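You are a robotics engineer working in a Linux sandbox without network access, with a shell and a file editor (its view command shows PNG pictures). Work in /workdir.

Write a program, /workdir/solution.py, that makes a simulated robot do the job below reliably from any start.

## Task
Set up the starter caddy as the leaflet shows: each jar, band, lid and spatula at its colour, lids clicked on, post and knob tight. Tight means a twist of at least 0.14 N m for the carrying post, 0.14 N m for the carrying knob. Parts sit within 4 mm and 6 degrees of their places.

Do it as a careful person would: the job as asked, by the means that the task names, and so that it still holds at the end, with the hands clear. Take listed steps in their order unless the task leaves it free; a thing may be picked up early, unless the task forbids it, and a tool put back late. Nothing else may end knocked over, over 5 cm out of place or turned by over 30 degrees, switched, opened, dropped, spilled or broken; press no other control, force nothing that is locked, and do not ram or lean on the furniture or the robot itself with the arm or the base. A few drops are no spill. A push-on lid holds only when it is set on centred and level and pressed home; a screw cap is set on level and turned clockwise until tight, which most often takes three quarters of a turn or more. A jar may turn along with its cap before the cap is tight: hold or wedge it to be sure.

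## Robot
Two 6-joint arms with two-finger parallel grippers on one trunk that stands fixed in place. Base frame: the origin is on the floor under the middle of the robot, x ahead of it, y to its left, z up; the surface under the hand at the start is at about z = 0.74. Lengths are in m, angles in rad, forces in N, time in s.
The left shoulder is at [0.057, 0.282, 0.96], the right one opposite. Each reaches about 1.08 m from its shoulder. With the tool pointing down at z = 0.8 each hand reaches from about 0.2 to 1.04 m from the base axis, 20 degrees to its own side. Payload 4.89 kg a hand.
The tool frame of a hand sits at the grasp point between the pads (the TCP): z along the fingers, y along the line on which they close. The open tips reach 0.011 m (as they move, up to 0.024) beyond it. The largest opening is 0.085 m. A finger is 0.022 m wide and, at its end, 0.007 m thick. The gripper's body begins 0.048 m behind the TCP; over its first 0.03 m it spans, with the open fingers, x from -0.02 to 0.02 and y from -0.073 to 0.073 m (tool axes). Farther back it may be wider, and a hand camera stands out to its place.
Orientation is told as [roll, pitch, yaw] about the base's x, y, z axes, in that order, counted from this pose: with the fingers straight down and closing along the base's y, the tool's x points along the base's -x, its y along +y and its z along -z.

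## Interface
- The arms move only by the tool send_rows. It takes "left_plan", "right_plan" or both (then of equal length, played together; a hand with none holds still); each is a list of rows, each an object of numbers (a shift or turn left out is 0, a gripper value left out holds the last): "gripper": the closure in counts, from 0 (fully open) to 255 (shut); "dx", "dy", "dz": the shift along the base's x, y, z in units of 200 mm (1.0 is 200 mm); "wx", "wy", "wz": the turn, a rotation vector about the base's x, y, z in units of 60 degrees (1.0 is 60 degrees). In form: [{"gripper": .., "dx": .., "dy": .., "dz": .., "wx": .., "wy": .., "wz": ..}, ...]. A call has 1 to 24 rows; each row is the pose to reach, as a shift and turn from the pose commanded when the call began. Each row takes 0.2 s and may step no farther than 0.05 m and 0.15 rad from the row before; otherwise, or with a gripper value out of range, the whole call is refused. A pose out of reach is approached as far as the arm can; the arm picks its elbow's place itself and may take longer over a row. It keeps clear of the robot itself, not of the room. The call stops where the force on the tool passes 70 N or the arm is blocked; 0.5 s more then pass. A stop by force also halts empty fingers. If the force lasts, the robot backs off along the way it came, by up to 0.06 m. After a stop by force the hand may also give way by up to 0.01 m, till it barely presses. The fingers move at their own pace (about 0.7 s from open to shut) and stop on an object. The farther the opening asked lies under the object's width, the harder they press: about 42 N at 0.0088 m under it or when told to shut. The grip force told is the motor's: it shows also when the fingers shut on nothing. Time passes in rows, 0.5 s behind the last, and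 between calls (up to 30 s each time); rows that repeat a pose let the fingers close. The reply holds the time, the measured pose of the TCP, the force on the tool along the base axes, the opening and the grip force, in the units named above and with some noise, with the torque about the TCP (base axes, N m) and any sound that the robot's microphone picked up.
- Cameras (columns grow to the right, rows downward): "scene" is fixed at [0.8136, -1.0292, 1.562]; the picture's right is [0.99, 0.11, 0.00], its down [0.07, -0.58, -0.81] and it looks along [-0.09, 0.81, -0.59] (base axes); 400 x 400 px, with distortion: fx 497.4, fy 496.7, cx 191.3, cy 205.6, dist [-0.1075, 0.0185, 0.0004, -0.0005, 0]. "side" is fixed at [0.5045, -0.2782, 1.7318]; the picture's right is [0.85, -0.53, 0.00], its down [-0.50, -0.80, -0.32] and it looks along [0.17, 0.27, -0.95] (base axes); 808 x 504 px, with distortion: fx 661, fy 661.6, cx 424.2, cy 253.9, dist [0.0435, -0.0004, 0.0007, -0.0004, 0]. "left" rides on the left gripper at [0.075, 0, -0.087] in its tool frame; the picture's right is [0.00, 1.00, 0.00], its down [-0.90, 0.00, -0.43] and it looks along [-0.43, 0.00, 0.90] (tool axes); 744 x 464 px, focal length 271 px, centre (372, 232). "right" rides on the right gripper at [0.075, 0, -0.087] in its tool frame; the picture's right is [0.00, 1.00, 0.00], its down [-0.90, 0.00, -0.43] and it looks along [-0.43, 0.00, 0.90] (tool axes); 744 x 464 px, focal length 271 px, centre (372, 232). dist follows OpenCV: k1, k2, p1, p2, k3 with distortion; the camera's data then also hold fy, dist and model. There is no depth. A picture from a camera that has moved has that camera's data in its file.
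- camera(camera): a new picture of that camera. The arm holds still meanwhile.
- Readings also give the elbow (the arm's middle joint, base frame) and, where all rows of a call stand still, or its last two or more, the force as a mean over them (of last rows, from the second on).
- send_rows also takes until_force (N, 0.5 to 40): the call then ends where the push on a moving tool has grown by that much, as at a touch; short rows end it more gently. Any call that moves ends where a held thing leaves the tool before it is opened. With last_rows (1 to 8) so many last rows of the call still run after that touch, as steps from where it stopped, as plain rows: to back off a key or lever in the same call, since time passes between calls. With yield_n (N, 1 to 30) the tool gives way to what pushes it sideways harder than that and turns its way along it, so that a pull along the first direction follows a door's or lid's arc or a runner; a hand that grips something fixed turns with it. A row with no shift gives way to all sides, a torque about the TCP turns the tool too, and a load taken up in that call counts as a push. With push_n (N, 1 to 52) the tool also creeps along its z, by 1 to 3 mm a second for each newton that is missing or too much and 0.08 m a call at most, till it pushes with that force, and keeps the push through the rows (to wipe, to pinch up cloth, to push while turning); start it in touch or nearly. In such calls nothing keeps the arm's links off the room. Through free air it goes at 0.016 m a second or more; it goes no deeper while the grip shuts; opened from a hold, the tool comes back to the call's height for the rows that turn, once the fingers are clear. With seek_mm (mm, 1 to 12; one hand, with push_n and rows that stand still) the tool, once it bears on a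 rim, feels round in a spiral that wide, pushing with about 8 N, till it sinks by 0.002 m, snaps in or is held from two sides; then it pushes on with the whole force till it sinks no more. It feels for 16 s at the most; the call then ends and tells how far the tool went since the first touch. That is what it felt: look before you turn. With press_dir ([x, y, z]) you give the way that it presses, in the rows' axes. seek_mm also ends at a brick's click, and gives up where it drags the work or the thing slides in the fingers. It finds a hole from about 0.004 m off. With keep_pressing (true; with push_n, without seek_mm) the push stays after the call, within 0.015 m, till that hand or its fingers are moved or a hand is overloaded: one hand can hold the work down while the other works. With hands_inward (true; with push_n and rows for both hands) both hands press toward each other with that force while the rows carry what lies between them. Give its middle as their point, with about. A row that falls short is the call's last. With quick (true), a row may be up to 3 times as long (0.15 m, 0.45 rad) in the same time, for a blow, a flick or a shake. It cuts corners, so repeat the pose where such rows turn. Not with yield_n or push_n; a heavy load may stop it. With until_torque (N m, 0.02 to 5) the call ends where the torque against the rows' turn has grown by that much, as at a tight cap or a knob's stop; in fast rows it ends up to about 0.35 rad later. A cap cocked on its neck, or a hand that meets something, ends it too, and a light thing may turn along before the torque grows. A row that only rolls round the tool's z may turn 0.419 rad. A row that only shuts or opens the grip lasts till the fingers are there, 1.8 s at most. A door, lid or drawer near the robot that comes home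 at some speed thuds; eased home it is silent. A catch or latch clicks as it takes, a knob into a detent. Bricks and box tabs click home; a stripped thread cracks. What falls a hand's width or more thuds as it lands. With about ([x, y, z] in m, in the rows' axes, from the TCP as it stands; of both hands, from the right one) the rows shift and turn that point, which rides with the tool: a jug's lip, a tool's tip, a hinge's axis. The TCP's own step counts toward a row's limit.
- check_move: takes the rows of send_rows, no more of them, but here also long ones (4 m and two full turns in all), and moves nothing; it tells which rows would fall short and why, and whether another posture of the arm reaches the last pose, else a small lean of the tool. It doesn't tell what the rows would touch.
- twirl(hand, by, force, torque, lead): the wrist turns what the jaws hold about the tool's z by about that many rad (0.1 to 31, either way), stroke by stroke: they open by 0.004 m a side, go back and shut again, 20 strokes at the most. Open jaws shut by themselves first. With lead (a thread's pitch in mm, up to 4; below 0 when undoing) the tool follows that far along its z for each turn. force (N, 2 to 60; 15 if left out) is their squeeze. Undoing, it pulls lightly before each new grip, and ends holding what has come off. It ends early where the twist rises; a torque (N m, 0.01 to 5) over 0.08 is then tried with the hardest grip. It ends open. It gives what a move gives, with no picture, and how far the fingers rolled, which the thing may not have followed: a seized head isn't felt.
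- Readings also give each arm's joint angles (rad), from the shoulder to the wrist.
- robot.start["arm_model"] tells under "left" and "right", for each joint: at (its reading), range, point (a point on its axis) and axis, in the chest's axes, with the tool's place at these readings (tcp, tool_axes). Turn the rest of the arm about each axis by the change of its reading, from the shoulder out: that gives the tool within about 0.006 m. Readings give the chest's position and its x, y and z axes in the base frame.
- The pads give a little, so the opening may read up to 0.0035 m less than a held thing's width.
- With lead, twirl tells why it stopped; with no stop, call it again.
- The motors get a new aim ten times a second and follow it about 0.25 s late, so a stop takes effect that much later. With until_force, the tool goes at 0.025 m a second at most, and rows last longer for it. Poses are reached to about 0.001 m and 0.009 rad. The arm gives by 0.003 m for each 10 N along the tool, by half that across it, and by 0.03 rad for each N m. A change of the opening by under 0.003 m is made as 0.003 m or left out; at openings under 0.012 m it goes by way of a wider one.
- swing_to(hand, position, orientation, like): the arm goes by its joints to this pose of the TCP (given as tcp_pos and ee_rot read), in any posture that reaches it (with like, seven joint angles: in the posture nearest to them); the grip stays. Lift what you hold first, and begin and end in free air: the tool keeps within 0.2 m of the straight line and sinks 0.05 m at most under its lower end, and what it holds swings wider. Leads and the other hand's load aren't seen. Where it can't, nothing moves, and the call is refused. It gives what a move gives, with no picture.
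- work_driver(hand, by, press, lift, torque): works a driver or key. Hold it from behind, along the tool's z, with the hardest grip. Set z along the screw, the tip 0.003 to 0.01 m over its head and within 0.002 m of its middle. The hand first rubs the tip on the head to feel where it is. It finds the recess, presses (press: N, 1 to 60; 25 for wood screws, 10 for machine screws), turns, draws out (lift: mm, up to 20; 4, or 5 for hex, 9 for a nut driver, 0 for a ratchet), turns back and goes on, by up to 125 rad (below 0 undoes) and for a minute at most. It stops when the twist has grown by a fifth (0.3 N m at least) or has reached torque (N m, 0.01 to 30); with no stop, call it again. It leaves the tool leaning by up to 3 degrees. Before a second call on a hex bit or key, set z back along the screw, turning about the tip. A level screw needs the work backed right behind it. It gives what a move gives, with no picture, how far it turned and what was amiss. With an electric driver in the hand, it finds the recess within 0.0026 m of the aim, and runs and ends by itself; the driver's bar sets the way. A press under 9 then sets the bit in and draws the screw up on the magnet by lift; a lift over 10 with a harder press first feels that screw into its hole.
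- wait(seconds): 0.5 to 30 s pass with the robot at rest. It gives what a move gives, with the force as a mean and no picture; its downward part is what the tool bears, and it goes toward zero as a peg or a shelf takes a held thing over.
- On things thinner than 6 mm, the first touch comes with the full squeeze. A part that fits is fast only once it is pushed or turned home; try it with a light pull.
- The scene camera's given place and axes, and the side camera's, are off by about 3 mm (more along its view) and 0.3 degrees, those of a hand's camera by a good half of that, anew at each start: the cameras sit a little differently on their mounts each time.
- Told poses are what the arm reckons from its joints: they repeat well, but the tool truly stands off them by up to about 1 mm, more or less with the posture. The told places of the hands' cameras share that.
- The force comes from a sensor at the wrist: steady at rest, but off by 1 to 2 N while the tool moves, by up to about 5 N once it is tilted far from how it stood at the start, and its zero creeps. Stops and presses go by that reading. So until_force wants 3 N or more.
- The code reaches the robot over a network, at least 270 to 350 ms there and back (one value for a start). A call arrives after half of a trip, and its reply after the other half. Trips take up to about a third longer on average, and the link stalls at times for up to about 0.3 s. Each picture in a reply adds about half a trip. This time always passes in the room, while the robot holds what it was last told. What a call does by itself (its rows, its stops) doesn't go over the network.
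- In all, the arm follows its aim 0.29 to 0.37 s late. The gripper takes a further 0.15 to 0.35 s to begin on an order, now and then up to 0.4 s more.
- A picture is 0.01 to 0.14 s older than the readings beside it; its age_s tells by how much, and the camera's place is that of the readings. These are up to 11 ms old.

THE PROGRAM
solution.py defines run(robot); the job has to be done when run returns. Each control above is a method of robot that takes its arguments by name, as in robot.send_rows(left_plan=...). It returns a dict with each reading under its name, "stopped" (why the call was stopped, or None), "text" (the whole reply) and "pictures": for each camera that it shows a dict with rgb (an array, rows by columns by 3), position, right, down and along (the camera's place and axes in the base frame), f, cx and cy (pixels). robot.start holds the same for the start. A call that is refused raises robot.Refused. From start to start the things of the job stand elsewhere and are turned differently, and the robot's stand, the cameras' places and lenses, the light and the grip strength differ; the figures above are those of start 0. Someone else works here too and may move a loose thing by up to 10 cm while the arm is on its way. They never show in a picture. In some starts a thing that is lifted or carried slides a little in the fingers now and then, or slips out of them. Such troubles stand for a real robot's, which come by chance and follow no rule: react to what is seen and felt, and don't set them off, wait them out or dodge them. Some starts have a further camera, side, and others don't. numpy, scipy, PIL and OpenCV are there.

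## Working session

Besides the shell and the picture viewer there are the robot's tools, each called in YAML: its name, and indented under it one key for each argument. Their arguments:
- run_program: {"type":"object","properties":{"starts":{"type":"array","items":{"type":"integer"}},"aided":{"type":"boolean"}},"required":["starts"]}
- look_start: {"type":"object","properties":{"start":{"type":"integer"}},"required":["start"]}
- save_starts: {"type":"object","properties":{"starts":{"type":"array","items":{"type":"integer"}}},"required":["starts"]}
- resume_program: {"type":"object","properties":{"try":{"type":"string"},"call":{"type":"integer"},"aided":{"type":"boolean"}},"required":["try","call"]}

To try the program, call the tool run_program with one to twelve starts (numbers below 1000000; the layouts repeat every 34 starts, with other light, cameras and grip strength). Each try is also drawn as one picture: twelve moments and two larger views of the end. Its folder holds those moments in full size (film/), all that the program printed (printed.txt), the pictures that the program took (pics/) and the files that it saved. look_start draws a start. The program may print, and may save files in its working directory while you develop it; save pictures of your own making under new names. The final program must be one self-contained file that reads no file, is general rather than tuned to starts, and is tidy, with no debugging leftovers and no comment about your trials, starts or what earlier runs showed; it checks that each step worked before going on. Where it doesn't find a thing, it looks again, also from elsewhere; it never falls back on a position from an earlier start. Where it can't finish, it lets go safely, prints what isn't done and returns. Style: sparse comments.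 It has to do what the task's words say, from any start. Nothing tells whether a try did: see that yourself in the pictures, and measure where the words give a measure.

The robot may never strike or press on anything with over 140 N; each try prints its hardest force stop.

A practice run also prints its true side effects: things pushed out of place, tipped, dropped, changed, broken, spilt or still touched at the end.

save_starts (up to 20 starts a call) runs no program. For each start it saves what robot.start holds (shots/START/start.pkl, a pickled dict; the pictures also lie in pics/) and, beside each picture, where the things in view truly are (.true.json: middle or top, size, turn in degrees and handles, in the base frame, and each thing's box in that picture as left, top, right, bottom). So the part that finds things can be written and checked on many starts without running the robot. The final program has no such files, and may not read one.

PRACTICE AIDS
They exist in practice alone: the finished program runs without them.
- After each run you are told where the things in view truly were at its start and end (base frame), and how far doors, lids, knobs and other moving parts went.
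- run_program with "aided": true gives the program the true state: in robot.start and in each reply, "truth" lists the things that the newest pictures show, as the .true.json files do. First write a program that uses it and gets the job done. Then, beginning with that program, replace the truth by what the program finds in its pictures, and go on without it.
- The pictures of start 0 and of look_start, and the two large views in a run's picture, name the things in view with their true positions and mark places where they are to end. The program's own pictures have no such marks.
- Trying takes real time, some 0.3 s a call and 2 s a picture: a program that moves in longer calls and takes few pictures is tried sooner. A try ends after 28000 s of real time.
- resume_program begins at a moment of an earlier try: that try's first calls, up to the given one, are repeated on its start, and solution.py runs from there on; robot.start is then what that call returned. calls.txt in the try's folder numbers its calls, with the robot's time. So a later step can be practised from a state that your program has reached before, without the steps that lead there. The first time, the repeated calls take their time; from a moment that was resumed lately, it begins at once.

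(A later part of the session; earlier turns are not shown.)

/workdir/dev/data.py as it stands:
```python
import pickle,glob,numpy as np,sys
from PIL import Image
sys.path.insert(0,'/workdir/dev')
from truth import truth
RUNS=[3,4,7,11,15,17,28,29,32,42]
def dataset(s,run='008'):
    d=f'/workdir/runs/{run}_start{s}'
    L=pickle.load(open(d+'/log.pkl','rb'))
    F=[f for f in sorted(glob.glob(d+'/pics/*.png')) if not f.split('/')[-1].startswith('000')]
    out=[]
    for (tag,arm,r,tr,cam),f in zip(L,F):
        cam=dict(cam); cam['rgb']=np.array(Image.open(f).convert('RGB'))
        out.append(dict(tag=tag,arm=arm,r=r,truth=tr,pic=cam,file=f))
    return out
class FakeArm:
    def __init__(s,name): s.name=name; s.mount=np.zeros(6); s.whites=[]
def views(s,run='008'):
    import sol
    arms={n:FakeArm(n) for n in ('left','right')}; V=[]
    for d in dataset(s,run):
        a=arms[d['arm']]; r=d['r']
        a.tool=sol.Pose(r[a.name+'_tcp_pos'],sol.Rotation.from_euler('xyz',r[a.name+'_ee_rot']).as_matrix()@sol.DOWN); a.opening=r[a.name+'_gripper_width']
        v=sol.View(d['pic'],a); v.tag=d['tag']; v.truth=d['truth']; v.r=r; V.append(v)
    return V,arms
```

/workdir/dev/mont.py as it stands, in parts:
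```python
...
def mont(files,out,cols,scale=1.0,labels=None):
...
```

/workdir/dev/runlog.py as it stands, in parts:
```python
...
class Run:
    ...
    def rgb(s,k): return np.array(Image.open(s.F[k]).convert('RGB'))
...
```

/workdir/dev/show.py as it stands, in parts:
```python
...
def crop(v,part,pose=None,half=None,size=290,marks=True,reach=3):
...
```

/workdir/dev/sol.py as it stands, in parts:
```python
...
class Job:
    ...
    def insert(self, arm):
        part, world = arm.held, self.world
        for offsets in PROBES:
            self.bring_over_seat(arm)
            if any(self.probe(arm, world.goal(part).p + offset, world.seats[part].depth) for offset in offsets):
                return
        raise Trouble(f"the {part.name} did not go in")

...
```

run_program:
  starts: [68,35,38,48,56,58,65,66,43,54,37,61]
  aided: true

```text
start 68: the program ran to its end; ended at 1312 s after 554 calls; force stops 0; side effects: none; picture: runs/013_start68/film.png
truly, at the start (base frame, m): caddy base middle [0.672, -0.012, 0.76], turned -46.0 degrees; rye starter jar middle [0.543, -0.114, 0.779], turned 125.0 degrees; level band middle [0.769, -0.159, 0.746], turned -51.0 degrees; jar spatula middle [0.841, -0.22, 0.812], turned -45.0 degrees; wheat starter jar middle [0.623, 0.219, 0.779], turned 149.0 degrees; level band middle [0.697, -0.237, 0.746], turned 91.0 degrees; jar spatula middle [0.93, -0.131, 0.812], turned -45.0 degrees; spelt starter jar middle [0.464, 0.045, 0.779], turned -107.0 degrees; level band middle [0.832, 0.04, 0.746], turned -18.0 degrees; jar spatula middle [0.781, -0.279, 0.812], turned -45.0 degrees; barley starter jar middle [0.552, 0.117, 0.779], turned -71.0 degrees; level band middle [0.83, -0.104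, 0.746], turned -123.0 degrees; jar spatula middle [0.87, -0.19, 0.812], turned -45.0 degrees; long thermometer middle [0.753, -0.312, 0.75], turned -154.0 degrees; marker pen middle [0.811, -0.249, 0.81], turned -45.0 degrees; jar lid middle [0.698, 0.306, 0.748], turned 99.0 degrees
truly, at the end (base frame, m): caddy base middle [0.672, -0.012, 0.76], turned -45.0 degrees; rye starter jar middle [0.667, 0.052, 0.789], turned 134.0 degrees; level band middle [0.667, 0.052, 0.796], turned 9.0 degrees; jar spatula middle [0.629, 0.091, 0.812], turned -46.0 degrees; wheat starter jar middle [0.737, -0.019, 0.789], turned 140.0 degrees; level band middle [0.737, -0.02, 0.796], turned 140.0 degrees; jar spatula middle [0.774, -0.057, 0.812], turned -46.0 degrees; spelt starter jar middle [0.608, -0.007, 0.789], turned -119.0 degrees; level band middle [0.607, -0.007, 0.796], turned -79.0 degrees; jar spatula middle [0.569, 0.031, 0.812], turned -46.0 degrees; barley starter jar middle [0.677, -0.078, 0.789], turned -81.0 degrees; level band middle [0.677, -0.078, 0.796], turned -73.0 degrees; jar spatula middle [0.714, -0.116, 0.812], turned -46.0 degrees; long thermometer middle [0.753, -0.312, 0.75], turned -154.0 degrees; marker pen middle [0.715, 0.031, 0.81], turned -25.0 degrees; jar lid middle [0.667, 0.052, 0.823], turned 68.0 degrees
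y", line 1537, in run
    try: _run(robot)
         ~~~~^^^^^^^
  File "solution.py", line 1499, in run
    Job(robot).work()
    ~~~~~~~~~~~~~~~^^
  File "solution.py", line 1478, in work
    world.seated.pop(part, None)
    ^^^^^
NameError: name 'world' is not defined. Did you mean: 'self.world'?

start 35: the program ran to its end; ended at 1848 s after 813 calls; force stops 0; side effects: caddy probe is still touched; picture: runs/013_start35/film.png
truly, at the start (base frame, m): caddy base middle [0.703, 0.097, 0.76], turned -44.0 degrees; rye starter jar middle [0.515, 0.067, 0.779], turned 153.0 degrees; level band middle [0.789, -0.068, 0.746], turned -26.0 degrees; jar spatula middle [0.876, -0.114, 0.812], turned -45.0 degrees; wheat starter jar middle [0.769, 0.297, 0.779], turned 81.0 degrees; level band middle [0.603, -0.053, 0.746], turned -166.0 degrees; jar spatula middle [0.965, -0.025, 0.812], turned -45.0 degrees; spelt starter jar middle [0.514, 0.219, 0.779], turned 40.0 degrees; level band middle [0.943, 0.069, 0.746], turned -39.0 degrees; jar spatula middle [0.817, -0.173, 0.812], turned -45.0 degrees; barley starter jar middle [0.627, 0.292, 0.779], turned 84.0 degrees; level band middle [0.868, 0.005, 0.746], turned -40.0 degrees; jar spatula middle [0.906, -0.084, 0.812], turned -45.0 degrees; long thermometer middle [0.764, -0.209, 0.75], turned -126.0 degrees; marker pen middle [0.846, -0.144, 0.81], turned -45.0 degrees; jar lid middle [0.645, 0.475, 0.748], turned -34.0 degrees
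truly, at the end (base frame, m): caddy base middle [0.703, 0.097, 0.76], turned -44.0 degrees; rye starter jar middle [0.697, 0.162, 0.789], turned -177.0 degrees; level band middle [0.697, 0.162, 0.796], turned 26.0 degrees; jar spatula middle [0.659, 0.198, 0.812], turned -45.0 degrees; wheat starter jar middle [0.768, 0.092, 0.789], turned 60.0 degrees; level band middle [0.768, 0.092, 0.796], turned -147.0 degrees; jar spatula middle [0.806, 0.055, 0.812], turned -44.0 degrees; spelt starter jar middle [0.639, 0.102, 0.789], turned 30.0 degrees; level band middle [0.639, 0.102, 0.796], turned -38.0 degrees; jar spatula middle [0.6, 0.139, 0.812], turned -44.0 degrees; barley starter jar middle [0.71, 0.032, 0.789], turned 63.0 degrees; level band middle [0.711, 0.031, 0.796], turned 0.0 degrees; jar spatula middle [0.748, -0.005, 0.812], turned -44.0 degrees; long thermometer middle [0.658, 0.05, 0.831], turned -157.0 degrees; marker pen middle [0.746, 0.141, 0.81], turned -25.0 degrees; jar lid middle [0.697, 0.162, 0.823], turned -64.0 degrees
y", line 1537, in run
    try: _run(robot)
         ~~~~^^^^^^^
  File "solution.py", line 1499, in run
    Job(robot).work()
    ~~~~~~~~~~~~~~~^^
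  File "solution.py", line 1478, in work
    world.seated.pop(part, None)
    ^^^^^
NameError: name 'world' is not defined. Did you mean: 'self.world'?

start 38: the program ran to its end; ended at 1294 s after 546 calls; force stops 0; side effects: none; picture: runs/013_start38/film.png
truly, at the start (base frame, m): caddy base middle [0.661, 0.011, 0.76], turned -45.0 degrees; rye starter jar middle [0.537, -0.073, 0.779], turned 135.0 degrees; level band middle [0.762, -0.169, 0.746], turned 50.0 degrees; jar spatula middle [0.873, -0.196, 0.812], turned -48.0 degrees; wheat starter jar middle [0.718, 0.167, 0.779], turned 120.0 degrees; level band middle [0.666, -0.23, 0.746], turned 116.0 degrees; jar spatula middle [0.967, -0.111, 0.812], turned -48.0 degrees; spelt starter jar middle [0.447, 0.05, 0.779], turned -65.0 degrees; level band middle [0.901, -0.043, 0.746], turned -99.0 degrees; jar spatula middle [0.811, -0.252, 0.812], turned -48.0 degrees; barley starter jar middle [0.582, 0.18, 0.779], turned -70.0 degrees; level band middle [0.819, -0.095, 0.746], turned -72.0 degrees; jar spatula middle [0.904, -0.167, 0.812], turned -48.0 degrees; long thermometer middle [0.8, 0.075, 0.75], turned 14.0 degrees; marker pen middle [0.842, -0.224, 0.81], turned -48.0 degrees; jar lid middle [0.6, 0.324, 0.748], turned 142.0 degrees
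truly, at the end (base frame, m): caddy base middle [0.652, 0.007, 0.76], turned -52.0 degrees; rye starter jar middle [0.654, 0.072, 0.789], turned 141.0 degrees; level band middle [0.655, 0.072, 0.796], turned 74.0 degrees; jar spatula middle [0.621, 0.114, 0.812], turned -52.0 degrees; wheat starter jar middle [0.717, -0.006, 0.789], turned 96.0 degrees; level band middle [0.717, -0.006, 0.796], turned 142.0 degrees; jar spatula middle [0.744, -0.048, 0.812], turned -63.0 degrees; spelt starter jar middle [0.589, 0.02, 0.789], turned -78.0 degrees; level band middle [0.589, 0.02, 0.796], turned -86.0 degrees; jar spatula middle [0.555, 0.061, 0.812], turned -52.0 degrees; barley starter jar middle [0.652, -0.058, 0.789], turned -87.0 degrees; level band middle [0.652, -0.059, 0.796], turned -36.0 degrees; jar spatula middle [0.679, -0.1, 0.812], turned -51.0 degrees; long thermometer middle [0.602, -0.029, 0.801], turned 85.0 degrees; marker pen middle [0.701, 0.045, 0.81], turned -33.0 degrees; jar lid middle [0.654, 0.072, 0.823], turned 119.0 degrees

start 48: the program ran to its end; ended at 1152 s after 455 calls; force stops 0; side effects: none; picture: runs/013_start48/film.png
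truly, at the start (base frame, m): caddy base middle [0.661, 0.152, 0.76], turned -45.0 degrees; rye starter jar middle [0.482, 0.077, 0.779], turned -97.0 degrees; level band middle [0.765, -0.041, 0.746], turned -51.0 degrees; jar spatula middle [0.848, -0.074, 0.812], turned -46.0 degrees; wheat starter jar middle [0.684, 0.317, 0.779], turned -45.0 degrees; level band middle [0.687, -0.108, 0.746], turned 172.0 degrees; jar spatula middle [0.939, 0.014, 0.812], turned -46.0 degrees; spelt starter jar middle [0.492, 0.259, 0.779], turned 55.0 degrees; level band middle [0.846, 0.173, 0.746], turned -173.0 degrees; jar spatula middle [0.788, -0.132, 0.812], turned -46.0 degrees; barley starter jar middle [0.546, 0.381, 0.779], turned 118.0 degrees; level band middle [0.819, 0.03, 0.746], turned -57.0 degrees; jar spatula middle [0.878, -0.044, 0.812], turned -46.0 degrees; long thermometer middle [0.616, -0.016, 0.75], turned -141.0 degrees; marker pen middle [0.818, -0.103, 0.81], turned -46.0 degrees; jar lid middle [0.633, 0.503, 0.748], turned 123.0 degrees
truly, at the end (base frame, m): caddy base middle [0.661, 0.152, 0.76], turned -47.0 degrees; rye starter jar middle [0.658, 0.217, 0.789], turned -67.0 degrees; level band middle [0.658, 0.217, 0.796], turned -1.0 degrees; jar spatula middle [0.848, -0.074, 0.812], turned -46.0 degrees; wheat starter jar middle [0.725, 0.144, 0.789], turned -145.0 degrees; level band middle [0.725, 0.145, 0.796], turned -158.0 degrees; jar spatula middle [0.939, 0.014, 0.812], turned -46.0 degrees; spelt starter jar middle [0.595, 0.16, 0.789], turned 47.0 degrees; level band middle [0.595, 0.16, 0.796], turned 127.0 degrees; jar spatula middle [0.788, -0.132, 0.812], turned -46.0 degrees; barley starter jar middle [0.664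, 0.087, 0.789], turned 167.0 degrees; level band middle [0.663, 0.086, 0.796], turned -126.0 degrees; jar spatula middle [0.712, 0.011, 0.769], turned -104.0 degrees; long thermometer middle [0.616, -0.016, 0.75], turned -141.0 degrees; marker pen middle [0.818, -0.103, 0.81], turned -46.0 degrees; jar lid middle [0.658, 0.217, 0.823], turned 93.0 degrees
y", line 1537, in run
    try: _run(robot)
         ~~~~^^^^^^^
  File "solution.py", line 1499, in run
    Job(robot).work()
    ~~~~~~~~~~~~~~~^^
  File "solution.py", line 1478, in work
    world.seated.pop(part, None)
    ^^^^^
NameError: name 'world' is not defined. Did you mean: 'self.world'?

start 56: the program ran to its end; ended at 1382 s after 595 calls; force stops 0; side effects: none; picture: runs/013_start56/film.png
truly, at the start (base frame, m): caddy base middle [0.698, -0.03, 0.76], turned 46.0 degrees; rye starter jar middle [0.46, -0.03, 0.779], turned -133.0 degrees; level band middle [0.738, -0.215, 0.746], turned -134.0 degrees; jar spatula middle [0.804, -0.261, 0.812], turned -48.0 degrees; wheat starter jar middle [0.516, 0.149, 0.779], turned -15.0 degrees; level band middle [0.608, -0.273, 0.746], turned -80.0 degrees; jar spatula middle [0.898, -0.176, 0.812], turned -48.0 degrees; spelt starter jar middle [0.404, 0.065, 0.779], turned 24.0 degrees; level band middle [0.859, -0.079, 0.746], turned -40.0 degrees; jar spatula middle [0.742, -0.317, 0.812], turned -48.0 degrees; barley starter jar middle [0.548, 0.031, 0.779], turned -100.0 degrees; level band middle [0.797, -0.137, 0.746], turned -153.0 degrees; jar spatula middle [0.835, -0.233, 0.812], turned -48.0 degrees; long thermometer middle [0.543, -0.147, 0.75], turned -85.0 degrees; marker pen middle [0.773, -0.289, 0.81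], turned -48.0 degrees; jar lid middle [0.582, 0.317, 0.748], turned -84.0 degrees
truly, at the end (base frame, m): caddy base middle [0.698, -0.031, 0.76], turned 44.0 degrees; rye starter jar middle [0.633, -0.036, 0.789], turned 159.0 degrees; level band middle [0.633, -0.035, 0.796], turned -145.0 degrees; jar spatula middle [0.595, -0.072, 0.812], turned 44.0 degrees; wheat starter jar middle [0.706, 0.034, 0.789], turned -35.0 degrees; level band middle [0.706, 0.035, 0.796], turned 1.0 degrees; jar spatula middle [0.743, 0.071, 0.812], turned 44.0 degrees; spelt starter jar middle [0.692, -0.095, 0.789], turned 4.0 degrees; level band middle [0.691, -0.095, 0.796], turned -60.0 degrees; jar spatula middle [0.653, -0.133, 0.812], turned -135.0 degrees; barley starter jar middle [0.763, -0.027, 0.789], turned -100.0 degrees; level band middle [0.763, -0.027, 0.796], turned -164.0 degrees; jar spatula middle [0.802, 0.011, 0.812], turned 44.0 degrees; long thermometer middle [0.737, -0.074, 0.801], turned -143.0 degrees; marker pen middle [0.654, 0.014, 0.81], turned -28.0 degrees; jar lid middle [0.633, -0.036, 0.823], turned -124.0 degrees

start 58: the program ran to its end; ended at 1417 s after 592 calls; force stops 0; side effects: none; picture: runs/013_start58/film.png
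truly, at the start (base frame, m): caddy base middle [0.626, 0.117, 0.76], turned -45.0 degrees; rye starter jar middle [0.442, 0.029, 0.779], turned -71.0 degrees; level band middle [0.689, -0.071, 0.746], turned 1.0 degrees; jar spatula middle [0.792, -0.114, 0.812], turned -42.0 degrees; wheat starter jar middle [0.584, 0.346, 0.779], turned -43.0 degrees; level band middle [0.615, -0.14, 0.746], turned -81.0 degrees; jar spatula middle [0.877, -0.021, 0.812], turned -42.0 degrees; spelt starter jar middle [0.45, 0.223, 0.779], turned -46.0 degrees; level band middle [0.85, 0.092, 0.746], turned 171.0 degrees; jar spatula middle [0.735, -0.176, 0.812], turned -42.0 degrees; barley starter jar middle [0.707, 0.255, 0.779], turned -39.0 degrees; level band middle [0.784, 0.024, 0.746], turned -53.0 degrees; jar spatula middle [0.821, -0.083, 0.812], turned -42.0 degrees; long thermometer middle [0.56, -0.012, 0.75], turned 11.0 degrees; marker pen middle [0.764, -0.145, 0.81], turned -42.0 degrees; jar lid middle [0.543, 0.421, 0.748], turned -58.0 degrees
truly, at the end (base frame, m): caddy base middle [0.626, 0.116, 0.76], turned -45.0 degrees; rye starter jar middle [0.62, 0.181, 0.789], turned -31.0 degrees; level band middle [0.62, 0.181, 0.796], turned 51.0 degrees; jar spatula middle [0.583, 0.219, 0.812], turned -46.0 degrees; wheat starter jar middle [0.692, 0.111, 0.789], turned -73.0 degrees; level band middle [0.692, 0.111, 0.796], turned -51.0 degrees; jar spatula middle [0.728, 0.074, 0.812], turned -45.0 degrees; spelt starter jar middle [0.563, 0.122, 0.789], turned -56.0 degrees; level band middle [0.563, 0.122, 0.796], turned 102.0 degrees; jar spatula middle [0.523, 0.159, 0.812], turned -45.0 degrees; barley starter jar middle [0.632, 0.052, 0.789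], turned -58.0 degrees; level band middle [0.633, 0.052, 0.796], turned -113.0 degrees; jar spatula middle [0.669, 0.013, 0.812], turned -46.0 degrees; long thermometer middle [0.58, 0.07, 0.801], turned 60.0 degrees; marker pen middle [0.67, 0.16, 0.81], turned -23.0 degrees; jar lid middle [0.62, 0.181, 0.823], turned -77.0 degrees

start 65: the program ran to its end; ended at 784 s after 282 calls; force stops 0; side effects: caddy band wheat is still touched; picture: runs/013_start65/film.png
truly, at the start (base frame, m): caddy base middle [0.661, 0.011, 0.76], turned -45.0 degrees; rye starter jar middle [0.528, -0.08, 0.779], turned 106.0 degrees; level band middle [0.755, -0.173, 0.746], turned 56.0 degrees; jar spatula middle [0.854, -0.22, 0.812], turned -43.0 degrees; wheat starter jar middle [0.622, 0.218, 0.779], turned -71.0 degrees; level band middle [0.627, -0.203, 0.746], turned -64.0 degrees; jar spatula middle [0.939, -0.128, 0.812], turned -43.0 degrees; spelt starter jar middle [0.472, -0.007, 0.779], turned -45.0 degrees; level band middle [0.869, 0.035, 0.746], turned 1.0 degrees; jar spatula middle [0.797, -0.282, 0.812], turned -43.0 degrees; barley starter jar middle [0.529, 0.142, 0.779], turned -49.0 degrees; level band middle [0.841, -0.108, 0.746], turned -128.0 degrees; jar spatula middle [0.882, -0.19, 0.812], turned -43.0 degrees; long thermometer middle [0.707, -0.307, 0.75], turned 46.0 degrees; marker pen middle [0.825, -0.251, 0.81], turned -43.0 degrees; jar lid middle [0.542, 0.344, 0.748], turned -32.0 degrees
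truly, at the end (base frame, m): caddy base middle [0.661, 0.011, 0.76], turned -46.0 degrees; rye starter jar middle [0.657, 0.076, 0.789], turned 117.0 degrees; level band middle [0.755, -0.173, 0.746], turned 56.0 degrees; jar spatula middle [0.854, -0.22, 0.812], turned -43.0 degrees; wheat starter jar middle [0.73, -0.001, 0.796], turned -92.0 degrees; level band middle [0.727, 0.004, 0.84], turned -43.0 degrees; jar spatula middle [0.939, -0.128, 0.812], turned -43.0 degrees; spelt starter jar middle [0.595, 0.018, 0.789], turned -35.0 degrees; level band middle [0.596, 0.019, 0.796], turned 11.0 degrees; jar spatula middle [0.797, -0.282, 0.812], turned -43.0 degrees; barley starter jar middle [0.665, -0.054, 0.789], turned -58.0 degrees; level band middle [0.665, -0.053, 0.796], turned -107.0 degrees; jar spatula middle [0.882, -0.19, 0.812], turned -43.0 degrees; long thermometer middle [0.707, -0.307, 0.75], turned 46.0 degrees; marker pen middle [0.825, -0.251, 0.81], turned -43.0 degrees; jar lid middle [0.542, 0.344, 0.748], turned -32.0 degrees
y", line 1537, in run
    try: _run(robot)
         ~~~~^^^^^^^
  File "solution.py", line 1499, in run
    Job(robot).work()
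    ~~~~~~~~~~~~~~~^^
  File "solution.py", line 1478, in work
    world.seated.pop(part, None)
    ^^^^^
NameError: name 'world' is not defined. Did you mean: 'self.world'?

start 66: the program ran to its end; ended at 1008 s after 383 calls; force stops 0; side effects: caddy lid wheat is still touched; picture: runs/013_start66/film.png
truly, at the start (base frame, m): caddy base middle [0.775, 0.04, 0.76], turned -90.0 degrees; rye starter jar middle [0.629, 0.239, 0.779], turned -154.0 degrees; level band middle [0.707, -0.126, 0.746], turned -97.0 degrees; jar spatula middle [0.752, -0.262, 0.812], turned -88.0 degrees; wheat starter jar middle [0.92, 0.183, 0.779], turned 160.0 degrees; level band middle [0.618, -0.032, 0.746], turned -153.0 degrees; jar spatula middle [0.878, -0.258, 0.812], turned -88.0 degrees; spelt starter jar middle [0.627, 0.14, 0.779], turned -86.0 degrees; level band middle [0.912, -0.126, 0.746], turned -101.0 degrees; jar spatula middle [0.668, -0.265, 0.812], turned -88.0 degrees; barley starter jar middle [0.771, 0.232, 0.779], turned -100.0 degrees; level band middle [0.92, -0.043, 0.746], turned -83.0 degrees; jar spatula middle [0.794, -0.261, 0.812], turned -88.0 degrees; long thermometer middle [0.721, -0.193, 0.75], turned -90.0 degrees; marker pen middle [0.71, -0.264, 0.81], turned -88.0 degrees; jar lid middle [0.991, 0.326, 0.748], turned 151.0 degrees
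truly, at the end (base frame, m): caddy base middle [0.775, 0.04, 0.76], turned -90.0 degrees; rye starter jar middle [0.817, 0.089, 0.789], turned -164.0 degrees; level band middle [0.816, 0.09, 0.796], turned -37.0 degrees; jar spatula middle [0.752, -0.262, 0.812], turned -88.0 degrees; wheat starter jar middle [0.817, -0.011, 0.789], turned 161.0 degrees; level band middle [0.817, -0.011, 0.796], turned -163.0 degrees; jar spatula middle [0.878, -0.258, 0.812], turned -88.0 degrees; spelt starter jar middle [0.733, 0.089, 0.789], turned -81.0 degrees; level band middle [0.734, 0.089, 0.796], turned -80.0 degrees; jar spatula middle [0.668, -0.265, 0.812], turned -88.0 degrees; barley starter jar middle [0.732, -0.01, 0.789], turned -117.0 degrees; level band middle [0.733, -0.01, 0.796], turned -72.0 degrees; jar spatula middle [0.794, -0.261, 0.812], turned -88.0 degrees; long thermometer middle [0.721, -0.193, 0.75], turned -90.0 degrees; marker pen middle [0.71, -0.264, 0.81], turned -88.0 degrees; jar lid middle [0.991, 0.326, 0.748], turned 151.0 degrees
y", line 1537, in run
    try: _run(robot)
         ~~~~^^^^^^^
  File "solution.py", line 1499, in run
    Job(robot).work()
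    ~~~~~~~~~~~~~~~^^
  File "solution.py", line 1478, in work
    world.seated.pop(part, None)
    ^^^^^
NameError: name 'world' is not defined. Did you mean: 'self.world'?

start 43: the program ran to its end; ended at 1492 s after 667 calls; force stops 0; side effects: caddy spatula barley is still touched; picture: runs/013_start43/film.png
truly, at the start (base frame, m): caddy base middle [0.66, -0.001, 0.76], turned -39.0 degrees; rye starter jar middle [0.379, 0.071, 0.779], turned -114.0 degrees; level band middle [0.749, -0.161, 0.746], turned -39.0 degrees; jar spatula middle [0.855, -0.168, 0.812], turned -46.0 degrees; wheat starter jar middle [0.601, 0.372, 0.779], turned -164.0 degrees; level band middle [0.567, -0.13, 0.746], turned -116.0 degrees; jar spatula middle [0.945, -0.08, 0.812], turned -46.0 degrees; spelt starter jar middle [0.474, 0.118, 0.779], turned -43.0 degrees; level band middle [0.863, 0.066, 0.746], turned -32.0 degrees; jar spatula middle [0.795, -0.227, 0.812], turned -46.0 degrees; barley starter jar middle [0.6, 0.226, 0.779], turned -32.0 degrees; level band middle [0.819, -0.1, 0.746], turned -45.0 degrees; jar spatula middle [0.885, -0.139, 0.812], turned -46.0 degrees; long thermometer middle [0.913, -0.109, 0.801], turned -46.0 degrees; marker pen middle [0.825, -0.198, 0.81], turned -46.0 degrees; jar lid middle [0.533, 0.294, 0.748], turned -130.0 degrees
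truly, at the end (base frame, m): caddy base middle [0.66, -0.001, 0.76], turned -43.0 degrees; rye starter jar middle [0.652, 0.065, 0.789], turned -114.0 degrees; level band middle [0.652, 0.065, 0.796], turned 21.0 degrees; jar spatula middle [0.855, -0.168, 0.812], turned -46.0 degrees; wheat starter jar middle [0.726, -0.004, 0.789], turned 156.0 degrees; level band middle [0.726, -0.004, 0.796], turned -85.0 degrees; jar spatula middle [0.945, -0.08, 0.812], turned -46.0 degrees; spelt starter jar middle [0.594, 0.004, 0.789], turned -54.0 degrees; level band middle [0.594, 0.004, 0.796], turned -94.0 degrees; jar spatula middle [0.795, -0.227, 0.812], turned -46.0 degrees; barley starter jar middle [0.668, -0.066, 0.789], turned -52.0 degrees; level band middle [0.668, -0.066, 0.796], turned 15.0 degrees; jar spatula middle [0.704, -0.101, 0.839], turned -43.0 degrees; long thermometer middle [0.913, -0.109, 0.801], turned -46.0 degrees; marker pen middle [0.825, -0.198, 0.81], turned -46.0 degrees; jar lid middle [0.652, 0.065, 0.823], turned -140.0 degrees
y", line 1537, in run
    try: _run(robot)
         ~~~~^^^^^^^
  File "solution.py", line 1499, in run
    Job(robot).work()
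    ~~~~~~~~~~~~~~~^^
  File "solution.py", line 1478, in work
    world.seated.pop(part, None)
    ^^^^^
NameError: name 'world' is not defined. Did you mean: 'self.world'?

start 54: the program ran to its end; ended at 960 s after 346 calls; force stops 0; side effects: caddy jar barley is still touched; picture: runs/013_start54/film.png
truly, at the start (base frame, m): caddy base middle [0.658, 0.093, 0.76], turned -45.0 degrees; rye starter jar middle [0.526, -0.01, 0.779], turned -120.0 degrees; level band middle [0.745, -0.074, 0.746], turned -42.0 degrees; jar spatula middle [0.829, -0.163, 0.812], turned -48.0 degrees; wheat starter jar middle [0.665, 0.301, 0.779], turned -121.0 degrees; level band middle [0.682, -0.165, 0.746], turned -52.0 degrees; jar spatula middle [0.923, -0.079, 0.812], turned -48.0 degrees; spelt starter jar middle [0.43, 0.067, 0.779], turned 36.0 degrees; level band middle [0.852, 0.113, 0.746], turned 85.0 degrees; jar spatula middle [0.767, -0.219, 0.812], turned -48.0 degrees; barley starter jar middle [0.548, 0.254, 0.779], turned -55.0 degrees; level band middle [0.809, -0.014, 0.746], turned -51.0 degrees; jar spatula middle [0.86, -0.135, 0.812], turned -48.0 degrees; long thermometer middle [0.89, -0.106, 0.801], turned -48.0 degrees; marker pen middle [0.798, -0.191, 0.81], turned -48.0 degrees; jar lid middle [0.606, 0.425, 0.748], turned -8.0 degrees
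truly, at the end (base frame, m): caddy base middle [0.658, 0.094, 0.76], turned -45.0 degrees; rye starter jar middle [0.652, 0.16, 0.789], turned -90.0 degrees; level band middle [0.652, 0.159, 0.796], turned -3.0 degrees; jar spatula middle [0.829, -0.163, 0.812], turned -48.0 degrees; wheat starter jar middle [0.722, 0.089, 0.789], turned -151.0 degrees; level band middle [0.722, 0.09, 0.796], turned -21.0 degrees; jar spatula middle [0.923, -0.079, 0.812], turned -48.0 degrees; spelt starter jar middle [0.592, 0.099, 0.789], turned 45.0 degrees; level band middle [0.591, 0.099, 0.796], turned 25.0 degrees; jar spatula middle [0.767, -0.219, 0.812], turned -48.0 degrees; barley starter jar middle [0.675, 0.019, 0.788], turned -105.0 degrees; level band middle [0.632, 0.044, 0.792], turned -119.0 degrees; jar spatula middle [0.86, -0.135, 0.812], turned -48.0 degrees; long thermometer middle [0.89, -0.106, 0.801], turned -48.0 degrees; marker pen middle [0.798, -0.191, 0.81], turned -48.0 degrees; jar lid middle [0.606, 0.425, 0.748], turned -8.0 degrees
y", line 1537, in run
    try: _run(robot)
         ~~~~^^^^^^^
  File "solution.py", line 1499, in run
    Job(robot).work()
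    ~~~~~~~~~~~~~~~^^
  File "solution.py", line 1478, in work
    world.seated.pop(part, None)
    ^^^^^
NameError: name 'world' is not defined. Did you mean: 'self.world'?

start 37: the program ran to its end; ended at 564 s after 161 calls; force stops 0; side effects: caddy jar spelt is still touched; picture: runs/013_start37/film.png
truly, at the start (base frame, m): caddy base middle [0.661, 0.011, 0.76], turned -45.0 degrees; rye starter jar middle [0.455, -0.007, 0.779], turned 16.0 degrees; level band middle [0.736, -0.195, 0.746], turned -58.0 degrees; jar spatula middle [0.841, -0.22, 0.812], turned -45.0 degrees; wheat starter jar middle [0.616, 0.234, 0.779], turned -145.0 degrees; level band middle [0.631, -0.162, 0.746], turned -22.0 degrees; jar spatula middle [0.93, -0.131, 0.812], turned -45.0 degrees; spelt starter jar middle [0.477, 0.092, 0.779], turned -41.0 degrees; level band middle [0.858, 0.018, 0.746], turned 17.0 degrees; jar spatula middle [0.781, -0.279, 0.812], turned -45.0 degrees; barley starter jar middle [0.544, 0.2, 0.779], turned -45.0 degrees; level band middle [0.816, -0.095, 0.746], turned 11.0 degrees; jar spatula middle [0.87, -0.19, 0.812], turned -45.0 degrees; long thermometer middle [1.035, -0.125, 0.75], turned 111.0 degrees; marker pen middle [0.811, -0.249, 0.81], turned -45.0 degrees; jar lid middle [0.593, 0.361, 0.748], turned 86.0 degrees
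truly, at the end (base frame, m): caddy base middle [0.66, 0.011, 0.76], turned -45.0 degrees; rye starter jar middle [0.455, -0.007, 0.779], turned 16.0 degrees; level band middle [0.736, -0.195, 0.746], turned -58.0 degrees; jar spatula middle [0.841, -0.22, 0.812], turned -45.0 degrees; wheat starter jar middle [0.616, 0.234, 0.779], turned -145.0 degrees; level band middle [0.631, -0.162, 0.746], turned -22.0 degrees; jar spatula middle [0.93, -0.131, 0.812], turned -45.0 degrees; spelt starter jar middle [0.574, 0.062, 0.808], turned -54.0 degrees; level band middle [0.858, 0.018, 0.746], turned 17.0 degrees; jar spatula middle [0.781, -0.279, 0.812], turned -45.0 degrees; barley starter jar middle [0.665, -0.054, 0.789], turned -65.0 degrees; level band middle [0.816, -0.095, 0.746], turned 11.0 degrees; jar spatula middle [0.87, -0.19, 0.812], turned -45.0 degrees; long thermometer middle [1.035, -0.125, 0.75], turned 111.0 degrees; marker pen middle [0.811, -0.249, 0.81], turned -45.0 degrees; jar lid middle [0.593, 0.361, 0.748], turned 86.0 degrees
y", line 1537, in run
    try: _run(robot)
         ~~~~^^^^^^^
  File "solution.py", line 1499, in run
    Job(robot).work()
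    ~~~~~~~~~~~~~~~^^
  File "solution.py", line 1478, in work
    world.seated.pop(part, None)
    ^^^^^
NameError: name 'world' is not defined. Did you mean: 'self.world'?

start 61: the program ran to its end; ended at 864 s after 323 calls; force stops 0; side effects: caddy band rye is still touched; picture: runs/013_start61/film.png
truly, at the start (base frame, m): caddy base middle [0.626, 0.117, 0.76], turned -45.0 degrees; rye starter jar middle [0.477, 0.038, 0.779], turned 160.0 degrees; level band middle [0.692, -0.099, 0.746], turned 147.0 degrees; jar spatula middle [0.8, -0.122, 0.812], turned -47.0 degrees; wheat starter jar middle [0.649, 0.32, 0.779], turned 66.0 degrees; level band middle [0.548, -0.04, 0.746], turned -82.0 degrees; jar spatula middle [0.893, -0.037, 0.812], turned -47.0 degrees; spelt starter jar middle [0.439, 0.237, 0.779], turned -30.0 degrees; level band middle [0.806, 0.16, 0.746], turned -86.0 degrees; jar spatula middle [0.739, -0.179, 0.812], turned -47.0 degrees; barley starter jar middle [0.545, 0.28, 0.779], turned -42.0 degrees; level band middle [0.78, -0.023, 0.746], turned 36.0 degrees; jar spatula middle [0.831, -0.094, 0.812], turned -47.0 degrees; long thermometer middle [1.014, 0.088, 0.75], turned -122.0 degrees; marker pen middle [0.77, -0.151, 0.81], turned -47.0 degrees; jar lid middle [0.578, 0.374, 0.748], turned -133.0 degrees
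truly, at the end (base frame, m): caddy base middle [0.624, 0.117, 0.76], turned -49.0 degrees; rye starter jar middle [0.626, 0.178, 0.796], turned 112.0 degrees; level band middle [0.623, 0.182, 0.84], turned -174.0 degrees; jar spatula middle [0.8, -0.122, 0.812], turned -47.0 degrees; wheat starter jar middle [0.688, 0.107, 0.789], turned 47.0 degrees; level band middle [0.689, 0.107, 0.796], turned -63.0 degrees; jar spatula middle [0.893, -0.037, 0.812], turned -47.0 degrees; spelt starter jar middle [0.56, 0.129, 0.789], turned -40.0 degrees; level band middle [0.559, 0.129, 0.796], turned -166.0 degrees; jar spatula middle [0.739, -0.179, 0.812], turned -47.0 degrees; barley starter jar middle [0.625, 0.052, 0.789], turned -53.0 degrees; level band middle [0.626, 0.053, 0.796], turned -25.0 degrees; jar spatula middle [0.831, -0.094, 0.812], turned -47.0 degrees; long thermometer middle [1.014, 0.088, 0.75], turned -122.0 degrees; marker pen middle [0.77, -0.151, 0.81], turned -47.0 degrees; jar lid middle [0.578, 0.374, 0.748], turned -133.0 degrees
y", line 1537, in run
    try: _run(robot)
         ~~~~^^^^^^^
  File "solution.py", line 1499, in run
    Job(robot).work()
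    ~~~~~~~~~~~~~~~^^
  File "solution.py", line 1478, in work
    world.seated.pop(part, None)
    ^^^^^
NameError: name 'world' is not defined. Did you mean: 'self.world'?
```

```bash
cd /workdir; for s in 68 35 48 65 66 43 54 37 61; do echo "== $s"; n=$(grep -n -m1 TROUBLE runs/013_start$s/log.txt | cut -d: -f1); head -$n runs/013_start$s/log.txt | tac | awk '{print} /^[a-z]/ && !/^TROUBLE/{exit}' | tac | awk '/probe/{c++; if(c>3) next} {print}' | cut -c1-150 | head -24; done
```

```text
== 68
pen t 1268 right lean 0 w 14.0 32.0 cost 0.0
  sight 92 0.86 0.89 [2.6, 0.4, 0.0] tilt [1.7, 2.6]
  gripped 14.4 30.1 [-0.3, 0.0, -0.0]
  hold 94 1.0 [-0.7, -0.4, 0.1] | slid 0.75 0.5 [26.5, 0.5, -0.8] 14.5 
  hold 95 0.94 [-0.2, -0.1, 0.1] | slid 0.73 0.94 [0.7, -0.1, -3.2] -1.3 
  base 0.98 [-0.1, 0.1] 0.0
  probe [0.2, 0.0] 4 True height -0.0 of 22.0 [0.3, 0.3] [0.3, 0.1, 1.6]
  base 0.94 [0.2, 0.0] -0.0
  done 96 0.92 [-0.7, -0.3, 0.7] [-3.2, 0.5]
TROUBLE no way to take the thermometer [776.8, -360.8, 741.4]
== 35
thermometer t 1355 right lean -39 w 36.0 54.0 cost 0.2
  sight 100 0.53 0.59 [1.9, 1.4, -0.5] tilt [-803.3, 572.6]
  gripped 36.0 22.3 [-0.0, 0.3, -0.1]
  hold 102 0.33 [-0.7, 0.5, 0.0] | slid 0.41 0.23 [38.1, 0.6, 24.4] 18.6 
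  hold 103 0.41 [0.6, 0.0, 0.1] | slid 0.59 1.0 [2.7, 0.5, 7.0] 3.9 SLID
  base 0.93 [0.2, 0.6] -0.0
  hold 104 1.0 [0.1, 0.1, -0.0] | slid 0.57 0.54 [6.5, -0.1, -3.5] 2.6 
  base 0.9 [-0.2, -0.1] 0.0
  probe [0.2, -0.1] 4 True height 16.9 of 22.0 [0.4, 0.1] [-2.6, -0.1, 1.9]
  probe [0.2, -0.1] 7 True height 16.9 of 22.0 [0.5, 0.1] [-2.8, 0.0, 2.1]
  probe [0.2, -0.1] 10 True height 16.9 of 22.0 [0.6, -0.0] [-3.1, 0.1, 2.2]
  hold 105 1.0 [0.0, 0.0, 0.0] | slid 0.55 0.67 [5.8, -0.2, -3.4] 2.3 
  base 0.95 [0.0, 0.0] 0.0
  hold 106 0.98 [0.0, -0.0, -0.0] | slid 0.58 0.65 [6.5, -0.2, -3.9] 2.5 
  base 0.93 [0.0, 0.1] 0.0
  hold 107 1.0 [0.0, 0.0, -0.0] | slid 0.58 0.37 [8.6, -0.3, -2.8] 3.8 
  base 0.94 [0.0, -0.1] -0.0
  hold 108 0.98 [0.0, 0.0, 0.0] | slid 0.58 0.61 [7.0, -0.2, -4.7] 2.6 
  base 0.92 [0.1, 0.1] -0.0
TROUBLE the thermometer did not go in [657.3, 54.5, 770.4]
== 48
blue spatula t 1129 right lean 8 w 21.0 39.0 cost 1.2
  sight 74 0.94 0.78 [0.4, 0.4, 0.0] tilt [1.1, 1.7]
  gripped 21.9 37.6 [-0.1, -0.1, -0.1]
  hold 76 0.75 [0.5, 0.5, -0.0] | slid 0.89 0.31 [26.2, -0.3, -13.9] 14.9 
    ! 1152 right ['stopped in row 9 (right hand): the held thing left the tool; the commanded pose is now the measured one']
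TROUBLE the blue spatula slipped out of the fingers [705.0, 46.3, 780.8]
== 65
yellow band t 757 right lean 0 w 58.0 76.0 cost 1.2
  sight 49 0.89 0.7 [0.8, -2.5, 0.0] tilt [0.0, 0.0]
  gripped 57.3 39.7 [-0.3, -0.1, -0.5]
  hold 50 0.79 [0.4, -0.3, -0.1] | slid 0.85 0.82 [-0.5, -0.2, 1.3] -2.4 
  hold 51 0.82 [0.1, -0.0, -0.1] | slid 0.79 0.74 [-0.0, -0.0, 0.0] -0.5 
  base 0.94 [-0.1, 0.3] -0.0
TROUBLE the right arm fell short: out of reach [726.5, 3.1, 834.3]
== 66
yellow lid t 959 left lean 0 w 55.0 73.0 cost 1.8
  sight 66 0.89 0.89 [0.4, -0.2, 0.0] tilt [0.0, 0.0]
  gripped 54.3 27.5 [-0.1, -0.2, -0.7]
  hold 67 0.86 [0.1, 0.0, -0.1] | slid 0.87 0.68 [-2.6, -0.0, 3.4] -7.1 
  hold 68 0.91 [-0.0, 0.0, 0.0] | slid 0.82 0.76 [-1.5, -0.1, 1.9] -3.4 
  base 1.0 [-0.2, -0.2] -0.0
  probe [0.0, 0.3] 4 True height -0.1 of 11.7 [0.2, 0.3] [1.1, -0.2, 2.6]
  press 20 [0.6, -0.0, -5.5] 
    ! 1007 left ['heard: snap']
  press 40 [0.7, -0.2, -8.3] heard: snap
TROUBLE the left arm fell short: out of reach [816.8, -11.0, 816.3]
== 43
blue spatula t 1059 right lean 0 w 21.0 39.0 cost 0.8
  sight 72 0.94 0.43 [1.2, 2.9, 0.0] tilt [1.3, -1.4]
  gripped 22.1 31.2 [0.1, -0.2, 0.0]
  hold 74 0.53 [-0.0, 0.3, -0.0] | slid 0.89 0.47 [24.6, 0.4, -2.6] 14.4 
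  hold 75 0.33 [-0.8, -0.0, -0.0] | slid 0.89 0.56 [14.8, 0.3, 1.3] 9.1 SLID
  base 0.94 [0.6, 0.3] -0.0
  hold 76 0.47 [0.4, -0.1, 0.0] | slid 0.89 0.31 [23.1, 0.1, -3.1] 13.4 
  base 0.96 [0.1, -0.2] 0.0
  probe [0.1, -0.4] 4 True height 19.5 of 22.0 [0.0, -0.5] [-1.9, 1.9, 1.0]
  probe [0.1, -0.4] 7 True height 19.5 of 22.0 [-0.1, -0.5] [-2.0, 2.0, 1.7]
  probe [0.1, -0.4] 10 True height 19.5 of 22.0 [-0.1, -0.6] [-1.9, 2.2, 1.7]
  hold 77 0.53 [-0.0, -0.1, 0.0] | slid 0.89 0.39 [21.6, -0.2, -2.1] 12.6 
  base 0.94 [-0.2, 0.0] 0.0
  hold 78 0.56 [1.4, -0.2, 0.0] | slid 0.89 0.39 [21.1, -0.0, -2.1] 12.4 
  base 0.96 [0.3, 0.1] -0.1
  hold 79 0.44 [0.5, -0.2, 0.0] | slid 0.89 0.14 [24.8, -0.0, -5.8] 13.8 
  base 0.96 [-0.2, 0.2] 0.1
  hold 80 0.42 [-0.0, -0.1, 0.0] | slid 0.89 0.33 [17.0, -0.5, -3.5] 10.4 
  base 0.94 [0.2, -0.4] 0.0
TROUBLE the blue spatula did not go in [702.7, -102.2, 771.0]
== 54
blue lid t 893 left lean 0 w 55.0 73.0 cost 1.7
  sight 57 0.88 0.82 [-0.2, -0.1, 0.0] tilt [0.0, 0.0]
  gripped 55.0 33.0 [0.0, -0.2, 0.4]
  hold 58 1.0 [-0.2, 0.2, 0.1] | slid 0.88 0.61 [-3.6, 0.3, 4.7] -12.6 
  hold 59 0.59 [-0.1, -0.0, 0.1] | slid 0.69 0.5 [-4.0, 0.0, 2.9] 3.8 
  base 0.86 [0.1, 0.3] 0.0
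  probe [-0.1, 0.3] 4 True height 1.7 of 11.7 [0.2, 0.3] [0.2, 0.2, -0.1]
  probe [-0.1, 0.3] 7 True height -1.3 of 11.7 [0.3, 0.0] [-0.6, 0.6, 1.3]
  press 20 [-0.2, 0.0, -19.6] 
  press 40 [0.6, 0.0, -29.7] 
  press 52 [0.9, 0.0, -27.7] 
TROUBLE the left arm fell short: out of reach [662.8, 29.1, 816.3]
== 37
green jar t 541 right lean 15 w 48.0 66.0 cost 0.6
  sight 29 0.84 0.92 [-0.6, -0.6, 0.0] tilt [0.0, 0.0]
  gripped 48.0 32.0 [-0.1, -0.0, -0.4]
  hold 30 0.95 [-0.0, -0.7, -0.1] | slid 0.86 0.92 [0.2, -0.7, -1.7] -0.5 
    ! 564 right ['stopped in row 7 (right hand): the held thing left the tool; the commanded pose is now the measured one']
TROUBLE the green jar slipped out of the fingers [577.5, 57.4, 791.6]
== 61
red band t 835 left lean 0 w 58.0 76.0 cost 1.3
  sight 56 0.89 0.8 [1.7, 0.8, 0.0] tilt [0.0, 0.0]
  gripped 56.8 35.1 [-0.1, -0.3, -0.0]
  hold 57 0.92 [-0.2, 0.9, -0.1] | slid 0.87 0.87 [-1.5, 0.7, 1.9] -2.7 
  hold 58 0.84 [0.0, 0.2, -0.0] | slid 0.79 0.84 [-0.4, 0.1, 0.6] -0.7 
  base 0.9 [0.4, 0.6] 0.0
TROUBLE the left arm fell short: out of reach [623.2, 182.9, 833.7]
```

```bash
cd /workdir && for s in 65 61; do echo == $s; grep -A8 -E "^(yellow|red) jar" runs/013_start$s/log.txt | grep -E "jar|probe|done|gripped|hold" | cut -c1-140; tail -5 runs/013_start$s/calls.txt | cut -c1-220; done; grep -B1 -A8 -E "^blue (jar|band)" runs/013_start54/log.txt | grep -E "jar|band|probe|done|gripped|hold" | cut -c1-140
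cat > /tmp/t5.py <<'E'
import sys;sys.path.insert(0,'/workdir/dev')
from runlog import *
ims=[]
for name,ks in (('013_start65',(49,50,51)),('013_start61',(56,57,58)),('013_start54',(57,58,59))):
    r=Run(name)
    for k in ks:
        im=Image.fromarray(r.rgb(k)).crop((122,30,622,400)); ImageDraw.Draw(im).text((20,3),f"{name} {k} {r.L[k]['tag']}",fill=(255,0,255)); ims.append(im)
mont(ims,'/tmp/a.png',3)
E
python /tmp/t5.py
```

```text
== 65
yellow jar t 575 left lean 0 w 48.0 66.0 cost 0.5
  gripped 48.0 36.4 [0.0, 0.1, 0.2]
  hold 33 0.45 [-0.5, 0.3, -0.0] | slid 0.77 0.75 [-2.6, 0.4, 6.9] -0.6 SLID
  hold 34 0.68 [-0.0, -0.1, -0.0] | slid 0.82 0.88 [0.2, 0.1, 1.1] 3.5 
  probe [0.2, 0.2] 4 True height 10.9 of 18.0 [0.2, 0.1] [0.5, -0.4, -0.2]
  probe [0.2, 0.2] 7 True height 10.4 of 18.0 [0.5, -0.5] [0.1, -0.4, -0.1]
  probe [0.2, 0.2] 10 True height 9.9 of 18.0 [0.9, -0.5] [0.3, -0.4, 0.2]
red jar t 610 left lean 8 w 48.0 66.0 cost 0.7
  gripped 47.7 34.6 [-0.2, 0.1, -0.1]
  hold 37 0.57 [-0.7, 0.4, -0.0] | slid 0.75 0.85 [-1.2, 0.4, 0.8] -1.4 SLID
  hold 38 0.78 [-0.1, -0.0, -0.0] | slid 0.37 0.75 [0.6, 0.1, -3.4] -0.8 
  probe [-0.4, -0.0] 4 True height -0.0 of 18.0 [0.4, -0.7] [0.0, -0.7, 0.0]
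  done 39 0.95 [-1.1, 0.7, -0.7] [-7.6, 0.7]
278 778.4 s send_rows
279 780.6 s send_rows
280 780.9 s camera
281 782.6 s send_rows
282 783.9 s send_rows
== 61
yellow jar t 579 left lean 0 w 48.0 66.0 cost 0.6
  gripped 47.5 37.0 [-0.2, 0.1, -0.4]
  hold 34 0.45 [-1.3, 0.4, 0.0] | slid 0.82 0.65 [-2.8, 0.5, 2.5] -1.3 
  hold 35 0.75 [-0.6, 0.5, 0.0] | slid 0.83 0.8 [-2.8, 0.4, 8.1] 1.5 
  probe [-0.1, -0.1] 4 True height 0.3 of 18.0 [0.2, -0.1] [-0.1, 0.6, 0.1]
  done 36 0.75 [-0.3, 1.3, -0.5] [0.6, 8.8]
red jar t 616 left lean 0 w 48.0 66.0 cost 0.6
  gripped 47.5 37.7 [-0.2, -0.2, 0.1]
  hold 38 0.38 [-0.3, 0.3, 0.0] | slid 0.75 0.68 [-3.8, 0.1, 7.1] -0.8 SLID
  hold 39 0.52 [-0.0, -0.0, -0.0] | slid 0.77 0.72 [-0.6, 0.5, 4.8] 3.2 
  probe [-0.1, 0.0] 4 True height 10.8 of 18.0 [-0.3, -0.3] [0.7, 0.8, 0.7]
  probe [-0.1, 0.0] 7 True height 10.7 of 18.0 [-0.1, -0.2] [1.0, 1.2, 0.2]
  probe [-0.1, 0.0] 10 True height 10.3 of 18.0 [0.0, -0.0] [0.8, 1.0, -0.6]
319 858.0 s send_rows
320 860.8 s send_rows
321 861.2 s camera
322 862.8 s send_rows
323 864.1 s send_rows
  done 23 0.29 [0.0, -0.5, -0.6] [0.2, 2.5]
blue jar t 488 left lean 0 w 48.0 66.0 cost 0.5
  gripped 47.6 30.7 [-0.2, 0.2, 0.4]
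  hold 25 0.48 [-0.2, -0.2, 0.0] | slid 0.76 0.7 [-2.4, 0.0, 3.1] -1.2 SLID
  hold 26 0.38 [-1.4, 0.1, -0.0] | slid 0.65 0.6 [-14.5, 0.2, 1.0] -15.5 SLID
  hold 27 0.57 [0.0, 0.1, -0.0] | slid 0.68 0.7 [15.4, -0.0, -3.4] 17.1 
  probe [0.1, -0.5] 4 True height 6.3 of 18.0 [0.6, 0.3] [0.8, -0.2, -1.3]
  done 40 0.85 [-0.3, -0.3, -0.0] [-3.6, 0.2]
blue band t 682 left lean 0 w 58.0 76.0 cost 1.5
  gripped 57.7 32.0 [-0.0, 0.5, 0.2]
  hold 42 0.77 [0.1, 0.1, -0.1] | slid 0.8 0.8 [-0.8, 0.1, 1.1] -1.6 
  hold 43 0.69 [-0.1, 0.0, 0.1] | slid 0.67 0.7 [-0.5, 0.1, 0.7] -1.1 
  probe [-0.6, -0.3] 4 True height 28.6 of 38.0 [-0.8, 0.0] [-0.3, 0.3, 0.0]
  probe [-0.6, -0.3] 7 True height 28.5 of 38.0 [-0.3, -0.4] [-1.0, 0.4, 1.3]
  probe [-0.6, -0.3] 10 True height 28.2 of 38.0 [0.2, -0.5] [-0.9, -0.2, 1.4]
```

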